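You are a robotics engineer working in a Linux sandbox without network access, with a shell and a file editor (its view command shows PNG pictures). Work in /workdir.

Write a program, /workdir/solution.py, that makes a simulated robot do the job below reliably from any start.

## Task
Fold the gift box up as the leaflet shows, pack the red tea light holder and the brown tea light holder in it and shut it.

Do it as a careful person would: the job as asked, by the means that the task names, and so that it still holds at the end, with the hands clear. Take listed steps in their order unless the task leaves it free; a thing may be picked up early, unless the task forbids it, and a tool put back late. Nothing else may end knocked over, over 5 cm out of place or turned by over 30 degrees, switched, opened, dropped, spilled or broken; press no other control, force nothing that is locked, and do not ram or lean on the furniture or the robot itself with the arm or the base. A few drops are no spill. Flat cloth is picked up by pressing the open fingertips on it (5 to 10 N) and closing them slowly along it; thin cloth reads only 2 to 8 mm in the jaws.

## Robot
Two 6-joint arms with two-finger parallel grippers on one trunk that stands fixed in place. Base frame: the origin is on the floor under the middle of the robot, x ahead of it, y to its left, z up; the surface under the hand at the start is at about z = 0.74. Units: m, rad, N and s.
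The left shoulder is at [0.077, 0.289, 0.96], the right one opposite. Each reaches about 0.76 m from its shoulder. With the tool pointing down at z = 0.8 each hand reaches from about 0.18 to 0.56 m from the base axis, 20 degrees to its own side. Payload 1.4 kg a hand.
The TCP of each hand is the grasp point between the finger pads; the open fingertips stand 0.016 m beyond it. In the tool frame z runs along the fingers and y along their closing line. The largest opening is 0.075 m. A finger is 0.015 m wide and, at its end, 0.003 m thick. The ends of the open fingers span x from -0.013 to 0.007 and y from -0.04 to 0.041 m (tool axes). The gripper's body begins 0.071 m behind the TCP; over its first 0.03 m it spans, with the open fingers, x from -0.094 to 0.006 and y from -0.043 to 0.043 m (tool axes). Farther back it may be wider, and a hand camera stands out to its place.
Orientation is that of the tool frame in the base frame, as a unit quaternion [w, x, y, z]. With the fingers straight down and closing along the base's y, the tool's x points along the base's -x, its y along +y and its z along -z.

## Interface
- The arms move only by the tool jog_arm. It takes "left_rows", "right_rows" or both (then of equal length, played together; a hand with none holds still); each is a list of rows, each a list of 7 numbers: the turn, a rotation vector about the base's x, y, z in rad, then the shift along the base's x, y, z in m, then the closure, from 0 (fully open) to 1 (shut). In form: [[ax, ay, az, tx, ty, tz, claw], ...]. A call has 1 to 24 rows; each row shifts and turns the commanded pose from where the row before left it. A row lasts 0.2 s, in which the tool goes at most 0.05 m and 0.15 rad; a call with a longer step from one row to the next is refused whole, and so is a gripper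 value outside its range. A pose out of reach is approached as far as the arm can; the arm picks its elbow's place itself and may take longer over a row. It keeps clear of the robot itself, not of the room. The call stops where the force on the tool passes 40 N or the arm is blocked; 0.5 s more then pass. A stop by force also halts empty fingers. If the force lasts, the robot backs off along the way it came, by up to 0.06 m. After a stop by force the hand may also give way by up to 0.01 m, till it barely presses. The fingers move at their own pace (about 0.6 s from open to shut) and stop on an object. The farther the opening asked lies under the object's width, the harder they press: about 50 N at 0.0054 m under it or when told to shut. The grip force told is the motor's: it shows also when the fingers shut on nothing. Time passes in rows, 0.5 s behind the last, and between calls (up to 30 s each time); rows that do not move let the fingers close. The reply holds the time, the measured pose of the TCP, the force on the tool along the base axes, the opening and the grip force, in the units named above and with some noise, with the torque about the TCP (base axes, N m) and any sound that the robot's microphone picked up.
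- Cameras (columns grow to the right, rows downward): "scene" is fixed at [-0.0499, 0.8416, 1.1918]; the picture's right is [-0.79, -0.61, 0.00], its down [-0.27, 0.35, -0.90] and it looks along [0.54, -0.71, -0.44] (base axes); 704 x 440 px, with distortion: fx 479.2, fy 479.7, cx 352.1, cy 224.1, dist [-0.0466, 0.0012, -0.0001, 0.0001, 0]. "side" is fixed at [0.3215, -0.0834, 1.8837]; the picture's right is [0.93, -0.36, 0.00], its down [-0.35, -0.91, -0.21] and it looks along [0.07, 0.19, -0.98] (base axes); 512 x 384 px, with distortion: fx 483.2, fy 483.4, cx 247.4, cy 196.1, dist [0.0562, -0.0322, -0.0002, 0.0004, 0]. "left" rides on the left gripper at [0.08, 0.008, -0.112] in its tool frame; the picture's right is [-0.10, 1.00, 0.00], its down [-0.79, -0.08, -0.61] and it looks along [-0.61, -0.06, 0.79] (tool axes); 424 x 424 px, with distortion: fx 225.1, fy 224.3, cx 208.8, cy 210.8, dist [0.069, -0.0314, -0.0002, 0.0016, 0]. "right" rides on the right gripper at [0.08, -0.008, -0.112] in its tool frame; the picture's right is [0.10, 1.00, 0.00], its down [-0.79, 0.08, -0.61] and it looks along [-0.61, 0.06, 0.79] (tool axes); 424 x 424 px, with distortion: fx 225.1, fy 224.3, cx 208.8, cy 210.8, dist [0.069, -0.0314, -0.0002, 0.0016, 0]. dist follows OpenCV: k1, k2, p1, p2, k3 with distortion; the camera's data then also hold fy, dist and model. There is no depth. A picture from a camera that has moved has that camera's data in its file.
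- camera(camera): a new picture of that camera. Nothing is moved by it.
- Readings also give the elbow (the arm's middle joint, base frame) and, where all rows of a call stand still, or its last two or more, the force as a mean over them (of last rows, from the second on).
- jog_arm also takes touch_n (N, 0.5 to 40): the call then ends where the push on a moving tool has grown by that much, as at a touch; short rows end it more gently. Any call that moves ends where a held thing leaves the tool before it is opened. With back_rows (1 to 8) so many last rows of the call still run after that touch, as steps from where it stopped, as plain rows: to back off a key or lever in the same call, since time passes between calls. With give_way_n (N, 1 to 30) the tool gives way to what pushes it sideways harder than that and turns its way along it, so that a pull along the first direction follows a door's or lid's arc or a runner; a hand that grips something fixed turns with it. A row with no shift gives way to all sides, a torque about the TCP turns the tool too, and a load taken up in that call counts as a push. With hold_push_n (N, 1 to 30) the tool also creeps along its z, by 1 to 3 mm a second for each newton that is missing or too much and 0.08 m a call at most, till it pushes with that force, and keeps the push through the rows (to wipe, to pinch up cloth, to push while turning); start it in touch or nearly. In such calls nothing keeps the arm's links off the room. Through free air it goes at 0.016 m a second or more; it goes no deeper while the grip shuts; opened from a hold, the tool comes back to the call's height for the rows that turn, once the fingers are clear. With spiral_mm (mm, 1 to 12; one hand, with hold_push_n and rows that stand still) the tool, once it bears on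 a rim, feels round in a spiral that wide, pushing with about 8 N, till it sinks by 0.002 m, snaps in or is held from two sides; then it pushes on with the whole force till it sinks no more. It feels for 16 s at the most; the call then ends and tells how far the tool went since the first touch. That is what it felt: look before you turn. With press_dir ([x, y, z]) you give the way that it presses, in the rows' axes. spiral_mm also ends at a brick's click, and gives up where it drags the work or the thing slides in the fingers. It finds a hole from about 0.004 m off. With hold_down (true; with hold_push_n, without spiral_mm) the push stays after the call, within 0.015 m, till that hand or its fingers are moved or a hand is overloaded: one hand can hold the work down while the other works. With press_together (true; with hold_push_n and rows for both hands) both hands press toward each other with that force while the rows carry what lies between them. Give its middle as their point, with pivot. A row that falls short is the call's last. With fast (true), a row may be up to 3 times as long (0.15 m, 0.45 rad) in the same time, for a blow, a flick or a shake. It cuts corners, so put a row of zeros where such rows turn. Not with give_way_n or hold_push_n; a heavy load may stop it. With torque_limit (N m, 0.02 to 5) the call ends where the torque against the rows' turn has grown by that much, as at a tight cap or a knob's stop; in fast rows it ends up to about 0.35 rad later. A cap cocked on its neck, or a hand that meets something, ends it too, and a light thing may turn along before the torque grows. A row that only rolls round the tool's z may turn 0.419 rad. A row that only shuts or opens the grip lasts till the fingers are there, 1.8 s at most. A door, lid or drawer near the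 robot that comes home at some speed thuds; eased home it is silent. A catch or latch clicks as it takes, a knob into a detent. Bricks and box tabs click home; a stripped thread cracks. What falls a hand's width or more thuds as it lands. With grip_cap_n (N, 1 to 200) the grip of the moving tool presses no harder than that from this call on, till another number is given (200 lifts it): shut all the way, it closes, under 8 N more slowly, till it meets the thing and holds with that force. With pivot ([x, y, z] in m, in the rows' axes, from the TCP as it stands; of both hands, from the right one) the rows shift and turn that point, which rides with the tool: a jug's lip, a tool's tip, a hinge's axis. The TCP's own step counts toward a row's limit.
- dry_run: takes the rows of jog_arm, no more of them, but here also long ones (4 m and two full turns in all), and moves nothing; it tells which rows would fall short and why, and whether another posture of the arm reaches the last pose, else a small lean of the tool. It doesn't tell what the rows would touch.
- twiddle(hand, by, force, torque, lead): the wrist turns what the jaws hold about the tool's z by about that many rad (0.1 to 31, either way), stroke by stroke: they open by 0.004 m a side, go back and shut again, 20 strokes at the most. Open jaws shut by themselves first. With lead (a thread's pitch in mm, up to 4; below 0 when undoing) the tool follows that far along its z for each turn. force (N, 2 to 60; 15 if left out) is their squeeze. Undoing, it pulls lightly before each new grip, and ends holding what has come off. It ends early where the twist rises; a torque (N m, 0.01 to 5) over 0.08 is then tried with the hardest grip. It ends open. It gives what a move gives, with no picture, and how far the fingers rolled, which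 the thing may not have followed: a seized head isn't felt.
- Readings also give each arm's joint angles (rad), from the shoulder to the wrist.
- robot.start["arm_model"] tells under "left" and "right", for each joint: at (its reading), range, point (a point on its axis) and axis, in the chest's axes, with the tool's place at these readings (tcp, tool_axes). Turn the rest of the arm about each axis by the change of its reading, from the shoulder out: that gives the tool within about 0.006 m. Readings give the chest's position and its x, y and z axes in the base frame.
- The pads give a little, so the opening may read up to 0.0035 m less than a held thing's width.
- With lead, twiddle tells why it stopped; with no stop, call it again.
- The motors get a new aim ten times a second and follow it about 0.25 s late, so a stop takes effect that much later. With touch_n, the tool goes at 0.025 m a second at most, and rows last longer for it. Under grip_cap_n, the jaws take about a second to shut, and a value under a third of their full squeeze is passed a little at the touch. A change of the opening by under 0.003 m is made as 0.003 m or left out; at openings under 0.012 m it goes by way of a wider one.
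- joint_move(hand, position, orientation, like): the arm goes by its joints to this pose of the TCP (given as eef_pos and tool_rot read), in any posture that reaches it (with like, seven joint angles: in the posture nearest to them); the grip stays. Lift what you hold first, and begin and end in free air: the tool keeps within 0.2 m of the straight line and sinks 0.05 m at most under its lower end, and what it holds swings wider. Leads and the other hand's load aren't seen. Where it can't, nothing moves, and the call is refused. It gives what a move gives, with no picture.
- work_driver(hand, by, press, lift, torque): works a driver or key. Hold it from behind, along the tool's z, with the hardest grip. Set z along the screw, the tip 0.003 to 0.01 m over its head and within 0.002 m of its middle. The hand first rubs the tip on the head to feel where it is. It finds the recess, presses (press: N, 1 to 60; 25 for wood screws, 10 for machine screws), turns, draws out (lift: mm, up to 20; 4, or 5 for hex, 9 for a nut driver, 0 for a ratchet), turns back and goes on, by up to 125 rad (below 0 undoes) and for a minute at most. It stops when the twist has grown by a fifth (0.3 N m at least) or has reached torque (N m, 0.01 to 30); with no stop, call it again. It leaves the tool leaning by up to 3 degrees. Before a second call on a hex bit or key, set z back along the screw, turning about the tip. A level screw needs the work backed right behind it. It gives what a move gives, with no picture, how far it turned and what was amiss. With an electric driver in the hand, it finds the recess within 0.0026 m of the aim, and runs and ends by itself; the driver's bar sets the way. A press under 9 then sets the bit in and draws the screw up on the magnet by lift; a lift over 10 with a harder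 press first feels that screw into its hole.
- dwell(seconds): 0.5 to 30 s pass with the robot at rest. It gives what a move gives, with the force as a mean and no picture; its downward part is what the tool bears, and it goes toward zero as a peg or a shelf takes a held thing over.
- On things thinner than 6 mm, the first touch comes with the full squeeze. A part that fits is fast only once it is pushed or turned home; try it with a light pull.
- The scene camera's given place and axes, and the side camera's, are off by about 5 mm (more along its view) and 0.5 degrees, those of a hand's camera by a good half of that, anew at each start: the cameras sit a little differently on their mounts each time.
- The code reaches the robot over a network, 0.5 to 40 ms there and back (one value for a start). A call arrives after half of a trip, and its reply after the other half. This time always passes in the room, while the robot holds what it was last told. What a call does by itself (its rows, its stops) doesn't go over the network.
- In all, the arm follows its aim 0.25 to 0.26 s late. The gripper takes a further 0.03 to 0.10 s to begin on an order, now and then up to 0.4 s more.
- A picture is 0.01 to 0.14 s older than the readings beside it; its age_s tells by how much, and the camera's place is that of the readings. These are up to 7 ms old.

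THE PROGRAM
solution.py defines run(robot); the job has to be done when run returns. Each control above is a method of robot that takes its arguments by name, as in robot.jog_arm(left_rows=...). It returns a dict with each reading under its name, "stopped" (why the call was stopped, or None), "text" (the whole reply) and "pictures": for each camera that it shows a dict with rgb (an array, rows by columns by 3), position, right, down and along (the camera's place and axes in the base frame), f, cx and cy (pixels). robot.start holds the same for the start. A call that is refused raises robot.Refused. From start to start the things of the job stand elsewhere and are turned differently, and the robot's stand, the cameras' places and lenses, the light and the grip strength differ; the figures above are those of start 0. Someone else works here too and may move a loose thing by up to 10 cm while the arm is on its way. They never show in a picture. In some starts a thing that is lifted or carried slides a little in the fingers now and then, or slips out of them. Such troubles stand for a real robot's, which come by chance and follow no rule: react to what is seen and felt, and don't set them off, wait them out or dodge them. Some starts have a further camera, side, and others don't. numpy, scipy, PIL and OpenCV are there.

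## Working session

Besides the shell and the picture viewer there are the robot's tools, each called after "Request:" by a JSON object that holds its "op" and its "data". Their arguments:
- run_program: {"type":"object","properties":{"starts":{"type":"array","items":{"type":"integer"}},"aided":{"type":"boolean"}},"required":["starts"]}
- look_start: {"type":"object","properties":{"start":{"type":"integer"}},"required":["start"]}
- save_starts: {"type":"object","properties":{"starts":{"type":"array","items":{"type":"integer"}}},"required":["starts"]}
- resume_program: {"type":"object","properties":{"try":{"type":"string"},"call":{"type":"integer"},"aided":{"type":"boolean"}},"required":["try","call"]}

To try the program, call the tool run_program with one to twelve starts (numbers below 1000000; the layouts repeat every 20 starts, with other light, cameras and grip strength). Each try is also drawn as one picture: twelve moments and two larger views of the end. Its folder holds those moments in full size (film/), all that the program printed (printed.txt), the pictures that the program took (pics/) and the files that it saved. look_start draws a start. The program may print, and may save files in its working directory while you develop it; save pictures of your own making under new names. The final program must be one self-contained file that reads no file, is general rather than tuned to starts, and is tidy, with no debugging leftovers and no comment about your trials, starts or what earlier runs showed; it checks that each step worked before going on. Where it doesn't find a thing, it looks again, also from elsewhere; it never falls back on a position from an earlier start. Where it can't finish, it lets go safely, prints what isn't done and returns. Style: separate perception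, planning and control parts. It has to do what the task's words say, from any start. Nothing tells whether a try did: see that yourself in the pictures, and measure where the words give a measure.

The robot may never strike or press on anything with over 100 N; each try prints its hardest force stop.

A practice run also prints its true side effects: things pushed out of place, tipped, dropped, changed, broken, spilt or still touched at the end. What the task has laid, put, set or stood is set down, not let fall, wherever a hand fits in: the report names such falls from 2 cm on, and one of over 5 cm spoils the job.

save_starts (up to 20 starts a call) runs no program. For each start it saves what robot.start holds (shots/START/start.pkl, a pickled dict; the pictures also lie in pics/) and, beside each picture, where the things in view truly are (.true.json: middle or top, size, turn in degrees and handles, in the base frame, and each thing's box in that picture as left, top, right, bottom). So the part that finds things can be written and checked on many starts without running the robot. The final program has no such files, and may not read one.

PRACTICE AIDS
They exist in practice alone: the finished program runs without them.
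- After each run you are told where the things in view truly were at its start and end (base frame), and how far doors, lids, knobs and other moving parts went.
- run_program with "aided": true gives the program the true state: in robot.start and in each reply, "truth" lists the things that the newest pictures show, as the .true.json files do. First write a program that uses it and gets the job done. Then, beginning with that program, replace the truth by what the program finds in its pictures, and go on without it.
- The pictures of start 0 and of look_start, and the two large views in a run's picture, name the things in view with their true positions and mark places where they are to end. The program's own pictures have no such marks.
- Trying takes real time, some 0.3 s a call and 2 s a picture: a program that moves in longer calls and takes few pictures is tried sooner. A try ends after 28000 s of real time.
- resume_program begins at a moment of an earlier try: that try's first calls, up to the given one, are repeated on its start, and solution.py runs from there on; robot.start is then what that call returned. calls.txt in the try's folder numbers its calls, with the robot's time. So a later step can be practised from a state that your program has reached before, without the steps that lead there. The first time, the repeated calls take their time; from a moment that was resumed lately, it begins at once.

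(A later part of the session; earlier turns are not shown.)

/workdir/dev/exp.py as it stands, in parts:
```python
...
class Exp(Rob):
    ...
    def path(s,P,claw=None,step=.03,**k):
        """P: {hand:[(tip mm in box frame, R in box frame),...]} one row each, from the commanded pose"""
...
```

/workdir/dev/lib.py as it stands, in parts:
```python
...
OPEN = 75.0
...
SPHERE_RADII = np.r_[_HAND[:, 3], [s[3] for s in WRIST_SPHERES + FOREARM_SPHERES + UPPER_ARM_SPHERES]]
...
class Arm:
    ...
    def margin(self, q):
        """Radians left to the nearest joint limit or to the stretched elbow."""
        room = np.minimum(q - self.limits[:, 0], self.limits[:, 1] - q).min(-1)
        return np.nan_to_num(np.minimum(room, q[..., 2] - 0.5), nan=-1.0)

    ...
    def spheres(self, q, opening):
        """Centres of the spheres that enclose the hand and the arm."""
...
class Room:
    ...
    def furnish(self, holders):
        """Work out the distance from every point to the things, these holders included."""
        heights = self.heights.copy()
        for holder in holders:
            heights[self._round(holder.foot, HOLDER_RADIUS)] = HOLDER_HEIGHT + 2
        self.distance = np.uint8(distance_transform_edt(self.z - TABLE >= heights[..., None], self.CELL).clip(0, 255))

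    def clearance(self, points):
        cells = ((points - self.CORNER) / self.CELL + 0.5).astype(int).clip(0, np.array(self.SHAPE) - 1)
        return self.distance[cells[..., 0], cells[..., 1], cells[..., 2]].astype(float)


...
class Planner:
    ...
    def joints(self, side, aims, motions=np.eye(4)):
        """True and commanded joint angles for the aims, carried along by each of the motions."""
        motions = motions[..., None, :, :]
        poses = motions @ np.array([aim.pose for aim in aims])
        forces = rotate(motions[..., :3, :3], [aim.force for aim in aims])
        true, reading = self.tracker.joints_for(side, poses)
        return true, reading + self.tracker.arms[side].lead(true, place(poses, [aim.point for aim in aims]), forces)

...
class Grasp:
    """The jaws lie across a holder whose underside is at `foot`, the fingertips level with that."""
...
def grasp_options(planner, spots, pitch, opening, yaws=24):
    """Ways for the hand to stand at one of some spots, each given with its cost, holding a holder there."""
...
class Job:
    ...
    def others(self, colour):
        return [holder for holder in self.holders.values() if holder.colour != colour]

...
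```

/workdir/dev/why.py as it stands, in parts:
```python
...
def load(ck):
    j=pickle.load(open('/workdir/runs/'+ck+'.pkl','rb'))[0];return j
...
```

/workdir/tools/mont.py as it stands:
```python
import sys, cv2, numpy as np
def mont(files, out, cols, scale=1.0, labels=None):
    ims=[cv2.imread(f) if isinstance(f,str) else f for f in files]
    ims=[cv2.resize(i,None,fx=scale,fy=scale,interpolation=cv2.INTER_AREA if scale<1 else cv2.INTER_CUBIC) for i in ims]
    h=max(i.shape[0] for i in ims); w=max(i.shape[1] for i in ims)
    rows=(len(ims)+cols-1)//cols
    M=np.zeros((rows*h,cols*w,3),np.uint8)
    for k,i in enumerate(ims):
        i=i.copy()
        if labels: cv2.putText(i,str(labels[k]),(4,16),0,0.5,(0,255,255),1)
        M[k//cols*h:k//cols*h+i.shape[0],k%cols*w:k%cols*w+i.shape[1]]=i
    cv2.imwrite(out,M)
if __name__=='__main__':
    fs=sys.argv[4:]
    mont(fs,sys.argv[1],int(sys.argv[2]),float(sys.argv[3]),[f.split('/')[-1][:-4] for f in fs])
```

```bash
cd /workdir && grep -n "class Swing" -A62 src/50_planning.py
```

```text
534:class Swing:
535-    """The jaws lift the lid by its flap until a gap stays under it; one finger then pushes it upright."""
536-
537-    flip: int
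538-    pitch: float
539-    along: float
540-    roll: float
541-
542-    LIFT = 52.0
543-
544-    def lifting(self, tracker, elevation, opening):
545-        give = min(elevation / 2.2, 14)
546-        site = BLANK.crease_frame(posed(tracker, back_wall=elevation - give, lid=give), "flap")
547-        flap = tracker.angle("flap") - give / 4
548-        x, z = polar(16, flap)
549-        return tip_aim(site, (x, self.along, z), attitude(self.flip, flap - 90, self.pitch), opening)
550-
551-    def pushing(self, site, start):
552-        """Aims from behind the lid's edge, under it and up; the site is the back wall's crease."""
553-        under = max(start - 8, 2.5)
554-        tips = [polar(240, under), polar(190, under + 1)] + [polar(174, a) for a in np.linspace(start + 10, 104, 8)]
555-        return [tip_aim(site, (x, self.along, z), attitude(self.flip, self.roll, self.pitch), OPEN, self.flip,
556-                        (-push, 0, 0)) for (x, z), push in zip(tips, np.linspace(0, 2, len(tips)))]
557-
558-
559-def swing_options(planner):
560-    tracker, options = planner.tracker, []
561-    site = BLANK.crease_frame(tracker.panel_poses(), "back wall")
562-    for choice in product((1, -1), (0, -12, 12, -24, 24), (0, -30, 30), (-42, -34)):
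563-        swing = Swing(*choice)
564-        first = swing.lifting(tracker, 0, 26)
565-        aims = [first.backed(45), first, swing.lifting(tracker, swing.LIFT, 0), *swing.pushing(site, 14)[::3]]
566-        options.append(Option(swing, aims, abs(swing.pitch) / 100 + abs(swing.along) / 400 + (swing.roll + 42) / 60))
567-    return planner.rate_card_room(options, ["flap", "lid"])
568-
569-
570-LID_HINGE = np.array([0.0, 47.9])
571-LID_LENGTH = 152.5
572-
573-
574-@dataclass
575-class Straddle:
576-    """One finger swings the lid down while the other comes to back the box from behind.
577-
578-    Points are in the frame of the back wall's crease; `gape` is the angle by which the lid is open.
579-    """
580-
581-    flip: int
582-    pitch: float
583-    along: float
584-    roll: float
585-
586-    LEVER = 58.0
587-
588-    def aim(self, site, tip, opening=OPEN, force=(0, 0)):
589-        return tip_aim(site, (tip[0], self.along, tip[1]), attitude(self.flip, self.roll, self.pitch), opening,
590-                       -self.flip, (force[0], 0, force[1]))
591-
592-    def on_lid(self, site, gape, press=0.0, backing=None):
593-        tip = LID_HINGE + polar(self.LEVER, 180 - gape) + polar(HALF_CARD + 1, 90 - gape)
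594-        opening = OPEN if backing is None else (HALF_CARD - tip[0]) / np.cos(np.radians(self.roll))
595-        return self.aim(site, tip, opening, polar(press, 270 - gape) - (backing or 0, 0))
596-
```

```bash
cd /workdir && for r in runs/09[56]_*; do echo -n "$r: "; grep -E "MARK (E3|E4|R|W1|W2|P|B) " $r/out.txt | python3 -c "
import sys,re
for l in sys.stdin:
    t=l.split()[3]; g=lambda k:(re.findall(r' '+k+r'(-?\d+)',l) or ['-'])[0]
    print(t,g('LB')+'/'+g('RB'),'B'+g('B') if t=='B' else '',end=' ')
print()"; done
```

```text
runs/095_start41: E3 83/-18  E4 83/84  R 82/83  W1 82/83  W2 82/83  P 82/83  B 85/85 B39 
runs/095_start42: E3 83/-10  E4 83/83  R 83/83  W1 83/83  W2 82/83  P 82/82  B 85/85 B36 
runs/095_start45: E3 83/-12  E4 83/84  R 82/83  W1 82/83  W2 82/83  P 82/83  B 86/86 B43 
runs/095_start46: E3 84/-24  E4 84/84  R 84/83  W1 83/83  W2 83/83  P 83/83  B 86/86 B44 
runs/095_start47: E3 83/-12  E4 83/83  R 82/83  W1 82/83  W2 82/83  P 82/82  B 85/85 B36 
runs/095_start49: E3 83/-34  E4 83/83  R 83/83  W1 83/83  W2 83/83  P 82/83  B 86/86 B44 
runs/095_start51: E3 84/-24  E4 84/84  R 83/83  W1 83/83  W2 83/83  P 83/83  B 86/86 B44 
runs/095_start52: E3 83/-23  E4 83/84  
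runs/095_start53: E3 83/-13  E4 83/83  R 83/83  W1 83/83  W2 83/83  P 82/83  B 85/85 B41 
runs/095_start55: E3 83/-13  E4 83/84  R 83/84  W1 83/84  
runs/095_start60: E3 83/-11  E4 83/84  R 83/83  W1 83/83  W2 83/83  P 83/83  B 86/86 B44 
runs/095_start74: E3 83/-20  E4 83/84  R 83/84  W1 82/83  W2 82/83  P 82/83  B 86/86 B40 
runs/096_start62: E3 83/-10  E4 83/84  R 74/82  W1 74/82  W2 74/82  P 74/82  B 76/81 B- 
runs/096_start63: E3 83/-16  E4 83/84  R 83/84  W1 83/83  W2 83/83  P 83/83  B 86/86 B44 
runs/096_start64: E3 84/-13  E4 84/84  R 70/79  W1 71/79  W2 71/79  P 71/79  B 73/79 B- 
runs/096_start65: E3 84/-12  E4 84/84  R 83/83  W1 83/83  W2 83/83  P 83/83  B 86/86 B43 
runs/096_start68: E3 83/-12  E4 83/82  R 83/82  W1 83/82  W2 83/82  P 83/82  B 85/85 B32 
runs/096_start69: E3 83/-11  E4 83/83  R 83/83  W1 82/83  W2 82/83  P 82/82  B 86/86 B40 
runs/096_start70: E3 83/-13  E4 83/83  R 70/79  W1 70/79  W2 70/79  P 70/79  B 72/79 B- 
runs/096_start72: E3 83/-13  E4 83/84  R 83/84  W1 83/83  W2 83/83  P 83/83  B 86/86 B44 
runs/096_start75: E3 83/-23  E4 83/84  R 76/83  W1 76/83  W2 76/83  P 76/83  
runs/096_start76: E3 84/-27  E4 84/84  R 68/83  W1 68/83  W2 68/83  P 68/83  B 70/83 B- 
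runs/096_start77: E3 83/-19  E4 83/84  R 69/76  W1 69/76  W2 69/76  P 69/76  
runs/096_start78: E3 83/-14  E4 83/83  R 83/83  W1 83/83  W2 82/83  P 82/83  B 86/86 B42 
```

```bash
cd /workdir && for s in 62 64 75 76; do echo == $s; sed -n '/MARK E4 /,/MARK R /p' runs/096_start$s/out.txt | grep -v look | python3 -c "
import sys,re
last=None;prev=''
for l in sys.stdin:
    g=lambda k:(re.findall(r' '+k+r'(-?\d+)',l) or ['-'])[0]
    c=(g('LB'),g('RB'))
    if 'plan' in l or 'slide' in l or 'HI' in l or 'HALT' in l: print('   ',l[:150].rstrip())
    elif last and any(a!='-' and b!='-' and abs(int(a)-int(b))>2 for a,b in zip(c,last)): print(prev[:150].rstrip());print(l[:150].rstrip())
    last=c;prev=l
"; done
```

```text
== 62
    467 slide left Pinch(name='near side', flip=-1, pitch=0, along=0) [330. 131.] 30.0 0.8 | l [ 53.6  89.2 148.5] F[0 0 0] f4 w74 g0 | R88 RB84 L88 T9? L
    478 plan right 0.8 RollOver(flip=-1, pitch=-12, along=-13, roll=-42, turn=40) [-31.   20.    1.5] | l [-18.5 -22.3 131.5] F[0 0 0] f3 w74 g0 | R88 RB8
    515 slide left Pinch(name='far side', flip=1, pitch=0, along=0) [312.  98.] 15.0 0.6 | l [ 14.5  51.  233.2] F[0 0 0] f5 w75 g0 | R87 F13 RB84 L87 T67
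    527 plan right 0.7 RollOver(flip=-1, pitch=12, along=0, roll=-42, turn=0.0) [ 0.  54.8  4. ] | l [ 44.2 -50.7 131.4] F[0 0 0] f8 w74 g0 | R88 F13 RB84
    552 HITCH the jaws have not come down over the front wall | r [ -1.6 -80.1   8. ] F[-1  1 -8] f8 w28 g4 | R91 F90 RB84 L91 T98 LB83 RF90 LF90 I57
    561 plan right 0.6 RollOver(flip=-1, pitch=12, along=-20, roll=-42, turn=0.0) [-0.  54.8  4. ] | l [ -2.   51.8 237. ] F[0 0 0] f8 w75 g0 | R88 F52 RB
== 64
    382 slide left Pinch(name='far side', flip=1, pitch=-15, along=30) [330.  98.] 15.0 0.8 | l [ 55.2  89.4 148.2] F[0 0 0] f5 w74 g0 | R88 RB84 RF83 T8?
    392 plan right 0.9 RollOver(flip=-1, pitch=-12, along=-13, roll=-42, turn=40) [-31.   20.    1.5] | l [ 13.  -22.8 133.3] F[0 0 0] f3 w74 g0 | R88 RB8
    430 slide left Pinch(name='far side', flip=1, pitch=-15, along=0) [294.  32.] -0.0 0.4 | l [  7.2  52.9 230. ] F[0 0 0] f2 w75 g0 | R88 RB83 RF83 F13
    440 plan right 0.4 RollOver(flip=-1, pitch=12, along=0, roll=-42, turn=0.0) [-0.  54.8  4. ] | l [ 37.1 -44.3 131.4] F[0 0 0] f8 w74 g0 | R88 RB83 RF8
    468 HITCH the jaws have not come down over the front wall | r [ -0.5 -81.6   8. ] F[  0   5 -10] f10 w28 g4 | R91 RB83 RF91 F90 T98 L91 LB83 LF91 I57
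    477 plan right 0.4 RollOver(flip=-1, pitch=12, along=0, roll=-42, turn=0.0) [-0.  54.8  4. ] | l [-18.9  48.5 239. ] F[0 0 0] f4 w75 g0 | R88 RB79 RF8
    507 HITCH the jaws have not come down over the front wall | r [ -1.8 -84.6   9.7] F[ 0  5 -7] f10 w27 g4 | R90 RB79 RF90 F90 T98 L90 LB70 LF90 I58
    516 slide left Pinch(name='far side', flip=1, pitch=0, along=0) [276.  -1.] 0.0 0.4 | l [-19.   40.  236.3] F[0 0 0] f7 w75 g0 | R88 RB79 RF86 F52? T6
    525 plan right 0.4 RollOver(flip=-1, pitch=12, along=0, roll=-42, turn=0.0) [ 0.  54.8  4. ] | l [ 35.9 -45.  133.6] F[0 0 0] f1 w74 g0 | R88 RB79 RF8
    555 HITCH the jaws have not come down over the front wall | r [ -2.8 -88.5   9.2] F[ 0  7 -9] f11 w27 g6 | R90 RB79 RF90 F90 T98 L90 LB70 LF90 I58
    565 plan right 0.4 RollOver(flip=-1, pitch=12, along=0, roll=-42, turn=0.0) [-0.  54.8  4. ] | l [-26.6  24.3 236.8] F[0 0 0] f7 w75 g0 | R88 RB79 RF8
== 75
    347 slide left Pinch(name='far side', flip=1, pitch=-15, along=0) [384.  -1.] 0.0 0.9 | l [ -1.6  -0.2 131.5] F[0 0 0] f6 w75 g0 | I8 T6 LF83 L87 LB83
    357 plan right 0.9 RollOver(flip=-1, pitch=0, along=-25, roll=-42, turn=40) [-31.   20.    1.5] | l [  7.  -16.3 132.8] F[0 0 0] f11 w74 g0 | I8 T6 LF
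    393 plan right 0.6 RollOver(flip=-1, pitch=12, along=0, roll=-42, turn=0.0) [-0.  54.8  4. ] | r [ -9.7 -45.5 233.6] F[0 0 0] f4 w75 g0 | I8 T62 LF83
    427 HITCH the jaws have not come down over the front wall | r [ -4.3 -85.1   7.8] F[ 0  4 -5] f8 w27 g5 | I60 T97 LF90 F90 L90 LB83 RB83 R91 RF90
    435 plan right 0.6 RollOver(flip=-1, pitch=12, along=0, roll=-42, turn=0.0) [-0.  54.8  4. ] | r [-19.7 -51.  244.5] F[0 0 0] f11 w75 g0 | I33 T63 LF8
== 76
    316 slide left Pinch(name='far side', flip=1, pitch=0, along=0) [348.  32.] 0.0 0.9 | l [ 40.2  85.4 151.7] F[0 0 0] f6 w75 g0 | LF83 I12? T5? L86 LB8
    327 plan right 0.9 RollOver(flip=-1, pitch=0, along=-25, roll=-42, turn=40) [-31.   20.    1.5] | l [  3.5 -13.4 134.4] F[0 0 0] f9 w75 g0 | LF83 I12
    362 plan right 0.5 RollOver(flip=-1, pitch=12, along=0, roll=-42, turn=0.0) [-0.  54.8  4. ] | l [-16.   55.6 234.6] F[0 0 0] f7 w75 g0 | LF83 I9 T63
    392 HITCH the jaws have not come down over the front wall | r [ -0.2 -82.6   9.7] F[-2  3 -8] f11 w27 g4 | LF90 I58 T98 F90 L90 LB84 RB83 R90 RF90
    401 plan right 0.5 RollOver(flip=-1, pitch=12, along=0, roll=-42, turn=0.0) [-0.  54.8  4. ] | l [-20.1  45.6 234.1] F[0 0 0] f8 w75 g0 | LF85 I32 T64
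```

```bash
cd /workdir && sed -n '/MARK B /,$p' runs/096_start72/out.txt | cut -c1-200 | tail -22; grep -n "def pin_options" -A22 src/50_planning.py; grep -n "^class Grasp" -A92 src/50_planning.py
```

```text
671 === MARK B t 1854 L90 B44 LB86 F89 I87 LF90 R90 RB86 D8 T92 LW93 RF90 P59 RW99 (372, -4, 0, -1.0, 0)
673 carry right 1.0 Grasp(foot=array([ 273.3, -298.4,  740. ]), yaw=np.float64(135.0), pitch=0) Grasp(foot=array([326.3,   4.7, 743. ]), yaw=np.float64(60.0), pitch=0) | r [ -56.9 -311.5  188.4] F[0 0
676   look r q0.80/0.96 j[ 1 -1  0] T=86(92) I=92(87) LF=77(90) RF=79(90) RB=81(86) err [-9  4  1]
681 holder [ 1.3 -0.9  0. ] | r [ -87.3 -298.    89.1] F[0 0 0] f2 w75 g0 | L90? B44? LB86? F89 I87? LF90 R90? RB86? D8? T92 LW93? RF90? P59? RW99?
683 holder [-0.9 -1.1  0. ] | r [ -86.1 -299.    44.4] F[0 0 0] f1 w75 g0 | L90? B44? LB86? F89 I87? LF90 R90? RB86? D8? T92 LW93? RF90? P59? RW99?
685 down | r [ -89.8 -300.8    6.8] F[0 0 0] f0 w75 g0 | L90? B44? LB86? F89 I87? LF90 R90? RB86? D8? T92 LW93? RF90? P59? RW99?
686 gripped | r [ -91.  -301.2    6.6] F[0 0 2] f1 w56 g25 | L90? B44? LB86? F89 I87? LF90 R90? RB86? D8? T92 LW93? RF90? P59? RW99?
691 set | r [-38.5   2.1  12. ] F[ 0  0 -4] f6 w56 g26 | L90 B44 LB86 F89 I87 LF90 R90 RB86 D8? T92 LW93 RF90 P59? RW99?
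695 === MARK H1 t 1901 L90 B44 LB86 F89 I87 LF90 R90 RB86 D8 T92 LW93 RF90 P59 RW99 (372, -4, 0, -1.0, 0)
UNFINISHED the brown tea light holder is out of reach
697 === MARK fail t 1907 L90 B44 LB86 F89 I87 LF90 R90 RB86 D8 T92 LW93 RF90 P59 RW99 (372, -4, 0, -1.0, 0)
wall 1191 MB 438 clock 1906.8 n 698
307:def pin_options(planner, spots, force, leans=(0, 20, 38)):
308-    """Ways for shut fingers to pin the blank down at one of some spots, each given with its cost."""
309-    options = []
310-    for (x, y, cost), (rotation, lean) in product(spots, leaning(leans, 4, 6)):
311-        aim = tip_aim(planner.tracker.box, (x, y, HALF_CARD), rotation, 0.0, force=(0, 0, -force))
312-        options.append(Option(None, [aim.raised(60), aim], cost + lean / 200))
313-    return planner.rate_card_room(options, spare=0.7)
314-
315-
316-@dataclass
317-class Twist:
318-    """The jaws take an ear by its top edge and turn it round its crease, up to `limit`, holding its side upright."""
319-
320-    name: str
321-    flip: int
322-    pitch: float
323-    limit: float
324-
325-    DEPTH = 14.0
326-    HALF_HEIGHT = 21.5
327-
328-    @staticmethod
329-    def site(tracker, name):
653:class Grasp:
654-    """The jaws lie across a holder whose underside is at `foot`, the fingertips level with that."""
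655-
656-    foot: np.ndarray
657-    yaw: float
658-    pitch: float
659-
660-    PADS = np.array([-2.0, 0.0, 8.0])
661-    PITCHES = (0, -14, 14, -27, 27, -38, 38)
662-    HOVER = 80.0
663-    LOOSE = 67.0
664-
665-    def aim(self, opening, press=0.0):
666-        rotation = spin(Z, self.yaw) @ attitude(1, 0, self.pitch)
667-        origin = self.foot + 10 * Z - rotate(rotation, self.PADS)
668-        return Aim(frame(rotation, origin), opening, -press * Z, self.PADS)
669-
670-
671-def grasp_options(planner, spots, pitch, opening, yaws=24):
672-    """Ways for the hand to stand at one of some spots, each given with its cost, holding a holder there."""
673-    options = []
674-    for (foot, cost), yaw in product(spots, np.arange(yaws) * 360 / yaws):
675-        grasp = Grasp(foot, yaw, pitch)
676-        aim = grasp.aim(opening, 3)
677-        options.append(Option(grasp, [aim.raised(grasp.HOVER), aim], cost + abs(pitch) / 150))
678-    return planner.rate_card_room(options, spare=0.2)
679-
680-
681-def carry_plan(planner, foot, spots):
682-    """The best way for one hand to take a holder to one of some spots; the setting down is the plan's help."""
683-    best = Plan()
684-    for pitch in Grasp.PITCHES:
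685-        if best.merit >= 1 - abs(pitch) / 150:
686-            break
687-        picks, sets = grasp_options(planner, [(foot, 0)], pitch, OPEN), None
688-        for side in SIDES:
689-            pick = planner.choose(picks, sides=[side])
690-            if pick.merit > best.merit:
691-                sets = grasp_options(planner, spots, pitch, Grasp.LOOSE) if sets is None else sets
692-                put = planner.choose(sets, sides=[side])
693-                if min(pick.merit, put.merit) > best.merit:
694-                    best = Plan(min(pick.merit, put.merit), side, pick.work, put.work)
695-    return best
696-
697-
698-def box_spots(tracker, packed):
699-    """Places for a holder on the box's floor, clear of the walls and of those already packed."""
700-    spots = [(place(tracker.box, (way * x, y, HALF_CARD)), abs(x - 38) / 100 + abs(y - 5) / 200)
701-             for way, x, y in product((-1, 1), (38, 44, 30), (5, 22, -10))]
702-    return [spot for spot in spots if all(np.linalg.norm(spot[0] - holder.foot) > 68 for holder in packed)]
703-
704-
705-def distances_from_box(tracker, points, motion=np.eye(4)):
706-    """How far points of the table lie from the ground that the box covers, now and after a motion."""
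707-    edges = place(tracker.panel_poses()[BLANK.edge_panel], BLANK.edge_point)
708-    hull = cv2.convexHull(np.float32(np.r_[edges, carry(motion, edges)][:, :2]))
709-    return -np.array([cv2.pointPolygonTest(hull, tuple(point[:2]), True) for point in points])
710-
711-
712-def table_spots(planner, motion=np.eye(4)):
713-    """Free places for a holder on the table, each with its distance from the box, the nearest first."""
714-    feet = np.array(list(product(np.arange(planner.room.front + 45, 540, 25), range(-420, 200, 25), [TABLE])))
715-    apart = distances_from_box(planner.tracker, feet, motion)
716-    free = (apart > 50) & (planner.room.clearance(feet) > 48)
717-    return sorted(zip(feet[free], apart[free]), key=lambda spot: spot[1])
718-
719-
720-def viewing_options(target, distances=(450, 410, 370), leans=(0, 12, 24)):
721-    """Ways for a hand to stand above a point so that its camera has it in the clear."""
722-    options, sight = [], rotate(spin(-Y, 14), Z)
723-    for (rotation, _), distance in product(leaning(leans, 12, 6), distances):
724-        eye = target - rotate(rotation, sight) * distance
725-        aim = Aim(frame(rotation, eye - rotate(rotation, CAMERA)), OPEN)
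726-        cost = abs(distances[0] - distance) / 300 + (1 + rotation[0, 0]) / 3 + 1 + rotate(rotation, sight)[2]
727-        options.append(Option(None, [aim], cost))
728-    return options
729-
730-
731-def inspection_plan(planner, names, lenses, hands, tried):
732-    """The view that tells most about the named panels, near to where the hands are and unlike those tried."""
733-    tracker, poses, best = planner.tracker, planner.tracker.panel_poses(), Plan()
734-    chosen = np.isin(BLANK.edge_panel, [BLANK.index[name] for name in names])
735-    target = (2 * place(poses[BLANK.edge_panel], BLANK.edge_point)[chosen].mean(0) + poses[0, :3, 3]) / 3
736-    options = [option for option in viewing_options(target, (270, 330), (0, 18, 32))
737-               if option.aims[0].pose[2, 3] > TABLE + 105]
738-    options = planner.rate_card_room(options, spare=2)
739-    places = np.array([option.aims[0].pose for option in options])
740-    eyes = place(places, CAMERA)
741-    alike = sum(np.maximum(1 - np.linalg.norm(eyes - eye, axis=1) / 160, 0) for eye in tried)
742-    for side in SIDES:
743-        effort = np.linalg.norm(carry(places - hands[side], [(0, 0, 0), (200, 0, 0)]), axis=-1).sum(1) / 1500
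744-        merits = planner.merits(side, options) + [option.cost * 0.8 for option in options] - effort - 3 * alike
745-        for k in np.argsort(-merits)[:60:3]:
```

```bash
cd /workdir && sed -n 1,215p src/50_planning.py
```

```text
# ======================================================================================
# Planning
# ======================================================================================

@dataclass
class Aim:
    """A pose of a hand, its opening, and the force that it exerts at a point of the tool."""

    pose: np.ndarray
    opening: float
    force: np.ndarray = field(default_factory=lambda: np.zeros(3))
    point: np.ndarray = field(default_factory=lambda: fingertip(0, 0.0))

    def moved(self, motion):
        return Aim(motion @ self.pose, self.opening, rotate(motion[:3, :3], self.force), self.point)

    def raised(self, height):
        return Aim(frame(origin=Z * height) @ self.pose, self.opening, point=self.point)

    def backed(self, distance):
        return Aim(self.pose @ frame(origin=-Z * distance), self.opening, point=self.point)


def attitude(flip, roll=0.0, pitch=0.0):
    """Fingers down and closing along x, finger `flip` towards +x.

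    Roll lifts that finger by turning about y; pitch leans the hand about its closing line.
    """
    return spin(-Y, roll) @ np.c_[flip * Y, flip * X, -Z] @ spin(Y, pitch)


def tip_aim(site, at, rotation, opening, finger=0, force=(0, 0, 0), squeeze=0.0):
    """The aim that puts a fingertip at a point; point, rotation and force are in the site's frame."""
    point = fingertip(finger, opening)
    point[0] = 4.0 if rotation[2, 0] < 0.05 else -3.0
    local = Aim(frame(rotation, at - rotate(rotation, point)), max(opening - squeeze, 0.0),
                np.array(force, float), point)
    return local.moved(site)


def leaning(leans, yaws=8, ways=8):
    """Attitudes with the fingers down, turned and leant every way, each with its lean."""
    return [(spin(rotate(spin(Z, way), X), lean) @ spin(Z, yaw) @ attitude(1), lean)
            for lean in leans for way in np.arange(ways if lean else 1) * 360 / ways
            for yaw in np.arange(yaws) * 360 / yaws]


def body_clearance(centres):
    """Clearance from the robot's own base plate, as its guard reckons it."""
    height = abs(centres[..., 2] - np.mean(PLATE_HEIGHTS)) - np.ptp(PLATE_HEIGHTS) / 2
    beyond = np.stack([centres[..., 0] - PLATE_FRONT, height], -1) - 16
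    distance = np.linalg.norm(np.maximum(beyond, 0), axis=-1) + np.minimum(beyond.max(-1), 0)
    return (distance - SPHERE_RADII).min(-1) + 16


def arm_clearance(centres, others):
    """Clearance between two arms, as the robot's guard reckons it."""
    a, b = np.float32(centres[..., BULKY, :] - 500), np.float32(others[..., BULKY, :] - 500)
    squares = dot(a, a)[..., :, None] + dot(b, b)[..., None, :] - 2 * a @ np.swapaxes(b, -1, -2)
    radii = np.float32(SPHERE_RADII[BULKY])
    return (np.sqrt(abs(squares)) - (radii[:, None] + radii)).min((-1, -2)) + 16


def other(side):
    return SIDES[side == "left"]


@dataclass
class Option:
    """One way of doing a step: the choices made, its key aims, its rating, and how many last aims need no help."""

    choice: object
    aims: list
    cost: float = 0.0
    room: float = 1.0
    alone: int = 0


@dataclass
class Plan:
    """Which hand works in which way, how the other one helps, and the merit of that."""

    merit: float = -np.inf
    side: str = None
    work: Option = None
    help: Option = None


class Planner:
    """Rates aims by how much room the arm has there: 1 is ample, 0 just touches a limit."""

    def __init__(self, tracker):
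        self.tracker, self.room = tracker, Room()
        self.missed = {side: [] for side in SIDES}

    def joints(self, side, aims, motions=np.eye(4)):
        """True and commanded joint angles for the aims, carried along by each of the motions."""
        motions = motions[..., None, :, :]
        poses = motions @ np.array([aim.pose for aim in aims])
        forces = rotate(motions[..., :3, :3], [aim.force for aim in aims])
        true, reading = self.tracker.joints_for(side, poses)
        return true, reading + self.tracker.arms[side].lead(true, place(poses, [aim.point for aim in aims]), forces)

    def room_at(self, side, true, commanded, openings):
        arm = self.tracker.arms[side]
        room = (np.minimum(arm.margin(commanded), arm.margin(true)) - 0.03) / 0.12
        fit = room > 0
        openings = np.broadcast_to(openings, room.shape)[fit]
        guard = (body_clearance(arm.spheres(commanded[fit], openings)) - 4) / 20
        things = (self.room.clearance(arm.spheres(true[fit], openings)) - SPHERE_RADII).min(-1) / 15
        room[fit] = np.minimum(room[fit], np.minimum(guard, things))
        return np.minimum(room, 1.0)

    def card(self, touched=(), poses=None):
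        """A search tree of points on the raised panels, but for the named ones."""
        poses = self.tracker.panel_poses() if poses is None else poses
        panels = np.r_[BLANK.face_panel, BLANK.edge_panel]
        points = place(poses[panels], np.r_[BLANK.face_point, BLANK.edge_point])
        kept = ~np.isin(panels, [BLANK.index[name] for name in touched]) & (points[:, 2] > TABLE + 8)
        return cKDTree(np.r_[points[kept], np.zeros((1, 3))])

    @staticmethod
    def card_room(card, poses, openings):
        """Room between the hand and the table or the card."""
        centres = carry(poses, hand_spheres(openings))
        radii = SPHERE_RADII[:centres.shape[-2]]
        room = np.minimum((centres[..., 2] - radii - TABLE)[..., radii > 10].min(-1),
                          (card.query(centres, distance_upper_bound=60)[0] - radii).min(-1))
        return (room + 2) / 8

    def rate_card_room(self, options, touched=(), poses=None, spare=0.0):
        """Limit the options' room to what the card leaves, and drop those that are left with none."""
        card = self.card(touched, poses)
        for option in options:
            room = self.card_room(card, np.array([aim.pose for aim in option.aims]), [aim.opening for aim in option.aims])
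            option.room = min(option.room, room.min() - spare)
        return [option for option in options if option.room > 0.15]

    def merits(self, side, options, motions=np.eye(4)):
        """For each motion of the box and each option, the least room along its aims less its cost."""
        if motions.ndim == 3 and len(motions) > 16:
            return np.concatenate([self.merits(side, options, motions[k:k + 16]) for k in range(0, len(motions), 16)])
        aims = [aim for option in options for aim in option.aims]
        room = self.room_at(side, *self.joints(side, aims, motions), [aim.opening for aim in aims])
        tips = np.array([carry(aim.pose, fingertip([-1, 1], aim.opening)) for aim in aims])
        inside = place(motions[..., None, None, :, :], tips)[..., 0].min(-1) - self.room.front
        room = np.where([aim.force[2] < -5 for aim in aims], np.minimum(room, inside / 20 - 0.2), room)
        starts = np.cumsum([0] + [len(option.aims) for option in options[:-1]])
        room = np.minimum(np.minimum.reduceat(room, starts, -1), [option.room for option in options])
        costs = np.maximum.reduceat(self._misgivings(side, aims, motions), starts, -1) + [option.cost for option in options]
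        return np.where(room > 0.15, room - costs, -np.inf)

    def _misgivings(self, side, aims, motions):
        """A cost for aims that are like those which this hand has failed to reach through free air."""
        poses = motions[..., None, :, :] @ np.array([aim.pose for aim in aims])
        unlike = [np.linalg.norm((poses - pose) / (1, 1, 1, 100), axis=(-2, -1)) for pose in self.missed[side]]
        return 0.3 * np.maximum(1 - np.reshape(unlike, (-1, *poses.shape[:-2])), 0).sum(0)

    def _swept(self, side, options, motion):
        """For each option, the arm's spheres at its aims, both as they truly are and as they are commanded."""
        aims = [aim for option in options for aim in option.aims]
        spheres = self.tracker.arms[side].spheres(np.array(self.joints(side, aims, motion)), [a.opening for a in aims])
        return spheres.reshape(2, len(options), -1, *spheres.shape[-2:]).swapaxes(0, 1)

    def choose(self, works, helps=None, motion=np.eye(4), sides=SIDES, to_beat=-np.inf):
        """The best plan for the box as it stands, or as it would stand after a motion."""
        best = Plan(to_beat)
        for side in sides if works and helps != [] else ():
            merits = self.merits(side, works, motion)
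            if helps is None:
                best = max(best, Plan(merits.max(), side, works[merits.argmax()]), key=lambda plan: plan.merit)
                continue
            help_merits = self.merits(other(side), helps, motion)
            ranked = [k for k in np.argsort(-help_merits)[:120] if help_merits[k] > best.merit]
            if not ranked or merits.max() <= best.merit:
                continue
            helpers = self._swept(other(side), [helps[k] for k in ranked], motion)
            for i in np.argsort(-merits)[:25]:
                if merits[i] <= best.merit:
                    break
                worker = self._swept(side, [works[i]], motion)[0, :, :len(works[i].aims) - works[i].alone]
                apart = arm_clearance(worker[:, :, None], helpers[:, :, None]).min((1, 2, 3))
                together = np.minimum(merits[i], help_merits[ranked]) - np.maximum(1 - apart / 50, 0)
                together[apart < 15] = -np.inf
                if together.max() > best.merit:
                    best = Plan(together.max(), side, works[i], helps[ranked[together.argmax()]])
        return best

    def still_fits(self, plan, name):
        """Whether a stroke that was planned earlier still has room."""
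        site = BLANK.crease_frame(self.tracker.panel_poses(), name)
        option = Option(plan.work.choice, plan.work.choice.key_aims(site)[:len(plan.work.aims)])
        return self.merits(plan.side, [option])[0] > 0

    def route(self, side, reading, aim, opening, others):
        """Aims that lead through free air from the present joint readings to the aim, and their room.

        The straight way in joint space is compared with many that pass through two via points.
        """
        arm, card = self.tracker.arms[side], self.card()
        ends = np.array([self.tracker.hand_pose(side, reading), aim.pose])
        goal = self.tracker.joints_for(side, aim.pose)[1]
        chance = np.random.default_rng(0)
        shifts = chance.normal(size=(160, 2, 3)) * (80, 80, 110) * chance.random((160, 1, 1))
        shifts[..., 2] = abs(shifts[..., 2])
        shifts[:8] = np.arange(8)[:, None, None] * 25 * Z
        vias = self.tracker.joints_for(side, frame(origin=shifts) @ ends)[1]
        vias = vias[~np.isnan(vias).any((1, 2))]
        if not len(vias):
            return [], -np.inf
        paths = np.concatenate([np.linspace(reading, vias[:, 0], 5), np.linspace(vias[:, 0], vias[:, 1], 21)[1:],
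                                np.linspace(vias[:, 1], goal, 5)[1:]]).swapaxes(0, 1)
        poses = self.tracker.hand_pose(side, paths)
```

```bash
cd /workdir && cat src/40_scene.py | sed -n 55,111p; ls runs/096_start72/*.pkl; ls runs/096_start72/pics | tail -5; ls shots/12/pics
```

```text
        self.x, self.y, self.z = (low + self.CELL * np.arange(n) for low, n in zip(self.CORNER, self.SHAPE))
        self.front = 230.0
        self.heights = np.maximum(self.CROWDED, self._bank(np.full(len(self.y), 455.0), 575.0))
        self.furnish([])

    def _bank(self, foot, wall):
        """The heights of leaflets that lean back from a foot line, and of the wall behind them."""
        heights = np.clip((self.x[:, None] - foot) * self.LEAFLET_SLOPE, 0, self.LEAFLET_HEIGHT)
        return np.where(self.x[:, None] > wall, np.inf, heights)

    def _round(self, point, radius):
        return np.hypot(self.x[:, None] - point[0], self.y - point[1]) < radius

    def survey(self, views, poses, holders):
        """Carve away all space through which some view shows bare table or the blank.

        Views that disagree a little would carve a small thing away, so on the table itself they vote.
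        """
        levels = np.arange(0, self.CROWDED + 1, 10)
        points = np.stack(np.meshgrid(self.x, self.y, TABLE + levels, indexing="ij"), -1)
        free, table, votes = np.zeros(points.shape[:3], bool), np.zeros(points.shape[:2], bool), 0
        free[..., -1] = True
        for view in views:
            blank = cv2.dilate(draw_box(poses, view.pixels, view.usable.shape), np.ones((9, 9), np.uint8)) > 0
            bare = cv2.medianBlur(np.uint8(view.table | (view.card & blank)), 3)
            bare = cv2.morphologyEx(bare, cv2.MORPH_CLOSE, np.ones((4, 4), np.uint8))
            pixels = view.pixels(points)
            free |= view.sample(cv2.erode(bare, np.ones((5, 5), np.uint8)), pixels, 0) > 0
            table |= view.sample(cv2.medianBlur(np.uint8(view.table), 5), pixels[:, :, 0], 0) > 0
            steep = unit(view.pose[:3, 3] - points[:, :, 0])[..., 2].clip(0) ** 4
            votes += steep * view.sample(view.usable * (1 - 1.3 * bare), pixels[:, :, 0], 0)
        heights, known = levels[free.argmax(-1)], np.zeros(table.shape, bool)
        self.front = np.percentile(self.x[table.argmax(0)][table.sum(0) > 20], 25)
        for holder in holders:
            known |= self._round(holder.foot, HOLDER_RADIUS + np.where(heights > 30, 17, 32))
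        blank = draw_box(poses, lambda p: (p - self.CORNER)[:, 1::-1] / self.CELL, heights.shape)
        known |= binary_dilation(blank, np.ones((5, 5)))
        heights[known] = 0
        first, foot = self.x[(heights == 0).argmax(0)], self.x[::-1][(heights[::-1] == 0).argmax(0)]
        known |= (self.x[:, None] < self.front + 100) | (self.x[:, None] > foot - 25)
        heights = np.maximum(heights, 20 * binary_opening((votes > 0) & ~known, np.ones((2, 2))))
        wall = max(np.percentile(foot, 90), np.percentile(foot[abs(self.y) < 450], 30) + 105)
        heights = np.where(self.x[:, None] > np.minimum(foot, wall), self._bank(foot, wall), heights)
        heights[self.x[:, None] < np.clip(first, self.front + 20, self.front + 60)] = 0
        self.heights = heights
        self.furnish(holders)

    def furnish(self, holders):
        """Work out the distance from every point to the things, these holders included."""
        heights = self.heights.copy()
        for holder in holders:
            heights[self._round(holder.foot, HOLDER_RADIUS)] = HOLDER_HEIGHT + 2
        self.distance = np.uint8(distance_transform_edt(self.z - TABLE >= heights[..., None], self.CELL).clip(0, 255))

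    def clearance(self, points):
        cells = ((points - self.CORNER) / self.CELL + 0.5).astype(int).clip(0, np.array(self.SHAPE) - 1)
        return self.distance[cells[..., 0], cells[..., 1], cells[..., 2]].astype(float)
runs/096_start72/ck105.pkl
runs/096_start72/ck182.pkl
runs/096_start72/ck200.pkl
runs/096_start72/ck21.pkl
runs/096_start72/ck237.pkl
runs/096_start72/ck275.pkl
runs/096_start72/ck322.pkl
runs/096_start72/ck345.pkl
runs/096_start72/ck438.pkl
runs/096_start72/ck546.pkl
runs/096_start72/ck602.pkl
runs/096_start72/ck632.pkl
runs/096_start72/ck671.pkl
runs/096_start72/ck695.pkl
runs/096_start72/ck697.pkl
runs/096_start72/looks.pkl
751_left.png
753_right.json
753_right.png
754_scene.json
754_scene.png
000_left.json
000_left.png
000_left.true.json
000_right.json
000_right.png
000_right.true.json
000_scene.json
000_scene.png
000_scene.true.json
000_side.json
000_side.png
000_side.true.json
```

```bash
cd /workdir && export OMP_NUM_THREADS=1 OPENBLAS_NUM_THREADS=1 && cat > /tmp/a.py <<'E'
import sys;sys.path.insert(0,'/workdir/dev')
from harness import *
j,n,tr=pickle.load(open('/workdir/runs/096_start72/ck697.pkl','rb'))
R=j.room;pl=j.planner
print(j.holders)
h=np.clip(R.heights,0,150);im=cv2.applyColorMap(np.uint8(h/150*255),cv2.COLORMAP_JET)[::-1,::-1]
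im=cv2.resize(im,None,fx=4,fy=4,interpolation=0)
for k in j.holders.values():
    c=((k.foot-R.CORNER)/R.CELL)[:2];cv2.circle(im,(int((h.shape[1]-1-c[1])*4+2),int((h.shape[0]-1-c[0])*4+2)),int(28.5/R.CELL*4),(255,255,255),1)
cv2.imwrite('/workdir/view/room.png',im)
foot=j.holders['brown'].foot;R.furnish(j.others('brown'))
for pitch in Grasp.PITCHES:
    o=grasp_options(pl,[(foot,0)],pitch,OPEN)
    aims=[a for x in o for a in x.aims]
    if not o: print(pitch,'none');continue
    true,cmd=pl.joints('right',aims);arm=j.tracker.arms['right']
    m=((np.minimum(arm.margin(cmd),arm.margin(true))-.03)/.12).reshape(-1,2).min(1)
    th=((R.clearance(np.nan_to_num(arm.spheres(true,OPEN)))-SPHERE_RADII).min(-1)).reshape(-1,2).min(1)
    print(pitch,[(int(x.choice.yaw),round(a,1),int(b)) for x,a,b in zip(o,m,th) if a>0])
E
python3 /tmp/a.py; python3 tools/mont.py view/m.png 2 1 runs/096_start72/pics/753_right.png view/room.png
```

```text
{'brown': Holder(colour='brown', foot=array([ 553.8, -242.8,  740. ]), clarity=np.float32(0.97342724)), 'red': Holder(colour='red', foot=array([327.4,  -1.4, 743. ]), clarity=np.float32(1.0))}
0 [(0, np.float64(2.2), -43), (15, np.float64(1.6), -48), (30, np.float64(0.1), -48), (165, np.float64(0.3), -48), (180, np.float64(1.7), -43), (195, np.float64(2.2), -38), (210, np.float64(1.1), -33), (345, np.float64(1.1), -33)]
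-14 [(0, np.float64(1.5), -43), (15, np.float64(2.3), -43), (30, np.float64(3.1), -43), (45, np.float64(3.6), -38), (60, np.float64(3.9), -38), (75, np.float64(4.1), -38), (90, np.float64(4.2), -38), (105, np.float64(4.2), -38), (120, np.float64(4.1), -38), (135, np.float64(3.9), -38), (150, np.float64(3.6), -43), (165, np.float64(3.0), -43), (180, np.float64(2.2), -43), (195, np.float64(1.4), -43), (210, np.float64(0.3), -43), (345, np.float64(0.3), -43)]
14 [(0, np.float64(2.4), -43), (180, np.float64(0.2), -48), (195, np.float64(2.6), -48), (210, np.float64(1.7), -48), (345, np.float64(1.8), -23)]
-27 [(0, np.float64(0.4), -43), (15, np.float64(2.6), -33), (30, np.float64(4.5), -28), (45, np.float64(6.0), -19), (60, np.float64(7.1), -12), (75, np.float64(7.6), -5), (90, np.float64(7.9), -8), (105, np.float64(7.9), -14), (120, np.float64(7.6), -14), (135, np.float64(7.0), -14), (150, np.float64(5.9), -18), (165, np.float64(4.3), -33), (180, np.float64(2.4), -43), (195, np.float64(0.1), -48)]
27 [(0, np.float64(2.3), -43), (195, np.float64(2.7), -48), (210, np.float64(2.2), -37), (345, np.float64(2.3), -26)]
-38 [(15, np.float64(2.6), -48), (30, np.float64(5.5), -43), (45, np.float64(7.8), -22), (60, np.float64(8.9), -12), (75, np.float64(9.9), -8), (90, np.float64(9.8), -4), (105, np.float64(9.9), -6), (120, np.float64(9.9), 1), (135, np.float64(8.8), 1), (150, np.float64(7.6), 1), (165, np.float64(5.2), -23), (180, np.float64(2.2), -43)]
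38 none
```

View /workdir/view/m.png

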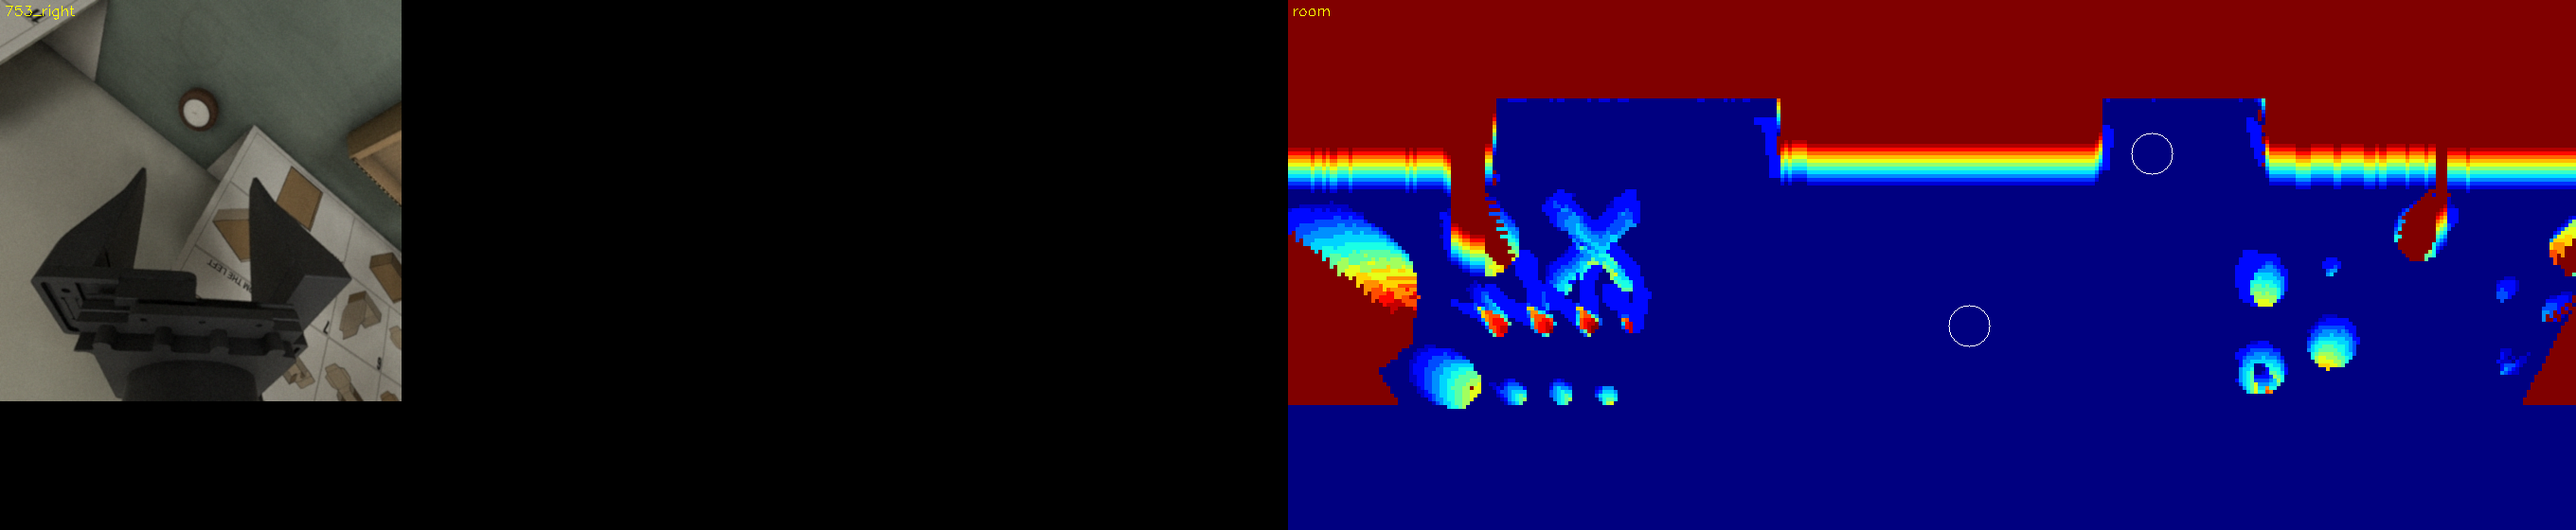

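```bash
cd /workdir && export OMP_NUM_THREADS=1 OPENBLAS_NUM_THREADS=1 && grep -n "SPHERE_RADII\b" -B22 -A12 src/10_geometry.py | sed -n 1,60p; cat > /tmp/a.py <<'E'
import sys;sys.path.insert(0,'/workdir/dev')
from harness import *
j,n,tr=pickle.load(open('/workdir/runs/096_start72/ck697.pkl','rb'))
R=j.room;pl=j.planner
foot=j.holders['brown'].foot;R.furnish(j.others('brown'))
for pitch in (-27,-38,-46,-54):
    o=grasp_options(pl,[(foot,0)],pitch,OPEN);print(pitch,len(o))
    for x in o:
        if not 70<x.choice.yaw<140: continue
        true,cmd=pl.joints('right',x.aims);arm=j.tracker.arms['right']
        S=np.nan_to_num(arm.spheres(true,OPEN));c=R.clearance(S)-SPHERE_RADII
        i=np.unravel_index(c.argmin(),c.shape);print('  ',x.choice.yaw,round(x.room,2),i[0],i[1],SPHERE_RADII[i[1]],S[i].round(),c.min())
E
python3 /tmp/a.py
```

```text
104-
105-
106-def polar(radius, degrees):
107-    a = np.radians(degrees)
108-    return np.array([radius * np.cos(a), radius * np.sin(a)])
109-
110-
111-# The hand in its tool frame.  The fingers' straight edge faces the camera (+x).
112-OPEN = 75.0
113-TIP_Z = 16.0
114-TIP_X = 5.4
115-CAMERA = np.array([80.0, 0.0, -112.0])
116-# Spheres round the hand: x, y, z, radius, whether it rides on a finger; mirrored in y.
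117-HAND_SPHERES = [(0, 1, 11, 5, 1), (-3, 2, 0, 8, 1), (4, 5, -15, 9, 1), (3, 7, -35, 13, 1), (5, 23, -54, 12, 1),
118-                (-15, 4, -14, 8, 1), (-30, 10, -30, 11, 1), (-52, 10, -42, 11, 1), (-72, 14, -53, 11, 1),
119-                (-20, 16, -46, 12, 1), (-45, 24, -57, 13, 1), (-90, 20, -61, 14, 1),
120-                (-3, 46, -92, 12, 0), (-91, 43, -84, 13, 0), (-46, 34, -111, 14, 0), (-42, 0, -158, 37, 0),
121-                (-46, 0, -170, 39, 0), (88, 0, -128, 22, 0), (23, 0, -130, 18, 0), (-99, 0, -114, 13, 0)]
122-WRIST_SPHERES = [(-71, 0, -7, 48), (-17, 0, -51, 50), (0, 0, -91, 57)]
123-FOREARM_SPHERES = [(14, 0, -64, 34), (-6, 0, -129, 43), (0, 0, -180, 45), (10, 0, -230, 45), (60, 0, -245, 45)]
124-UPPER_ARM_SPHERES = [(0, 0, -60, 46), (0, 0, -125, 44)]
125-_HAND = np.array(HAND_SPHERES + [(x, -y, z, r, f) for x, y, z, r, f in HAND_SPHERES if y], float)
126:SPHERE_RADII = np.r_[_HAND[:, 3], [s[3] for s in WRIST_SPHERES + FOREARM_SPHERES + UPPER_ARM_SPHERES]]
127:BULKY = (SPHERE_RADII > 12) | (SPHERE_RADII == 5)
128-
129-
130-def fingertip(finger, opening):
131-    """The inner tip corner of finger +1 or -1 (0: between the two) in the tool frame."""
132-    finger, opening = np.broadcast_arrays(finger, opening)
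133-    return np.stack([np.full(opening.shape, TIP_X - 2), finger * opening / 2,
134-                     np.full(opening.shape, TIP_Z)], -1)
135-
136-
137-def hand_spheres(opening):
138-    spread = np.asarray(opening, float)[..., None, None] / 2
139-    return _HAND[:, :3] + spread * (np.sign(_HAND[:, 1]) * _HAND[:, 4])[:, None] * Y
-27 24
   75.0 1.0 1 4 12.0 [ 536. -175.  801.] -5.0
   90.0 1.0 1 10 13.0 [ 562. -181.  827.] -8.0
   105.0 1.0 1 11 14.0 [ 584. -174.  851.] -14.0
   120.0 1.0 1 11 14.0 [ 566. -169.  851.] -14.0
   135.0 1.0 0 31 14.0 [ 628. -250.  930.] -14.0
-38 24
   75.0 1.0 1 10 13.0 [ 564. -181.  827.] -8.0
   90.0 1.0 1 11 14.0 [ 581. -185.  858.] -4.0
   105.0 1.0 1 11 14.0 [ 565. -180.  858.] -6.0
   120.0 1.0 1 11 14.0 [ 548. -179.  858.] 1.0
   135.0 1.0 0 31 14.0 [ 614. -264.  937.] 1.0
-46 24
   75.0 1.0 1 10 13.0 [ 553. -178.  825.] -6.0
   90.0 1.0 1 11 14.0 [ 565. -185.  860.] -2.0
   105.0 1.0 1 11 14.0 [ 550. -184.  861.] 4.0
   120.0 1.0 1 11 14.0 [ 535. -187.  861.] 14.0
   135.0 1.0 1 17 22.0 [ 440. -355.  779.] 8.0
-54 0
```

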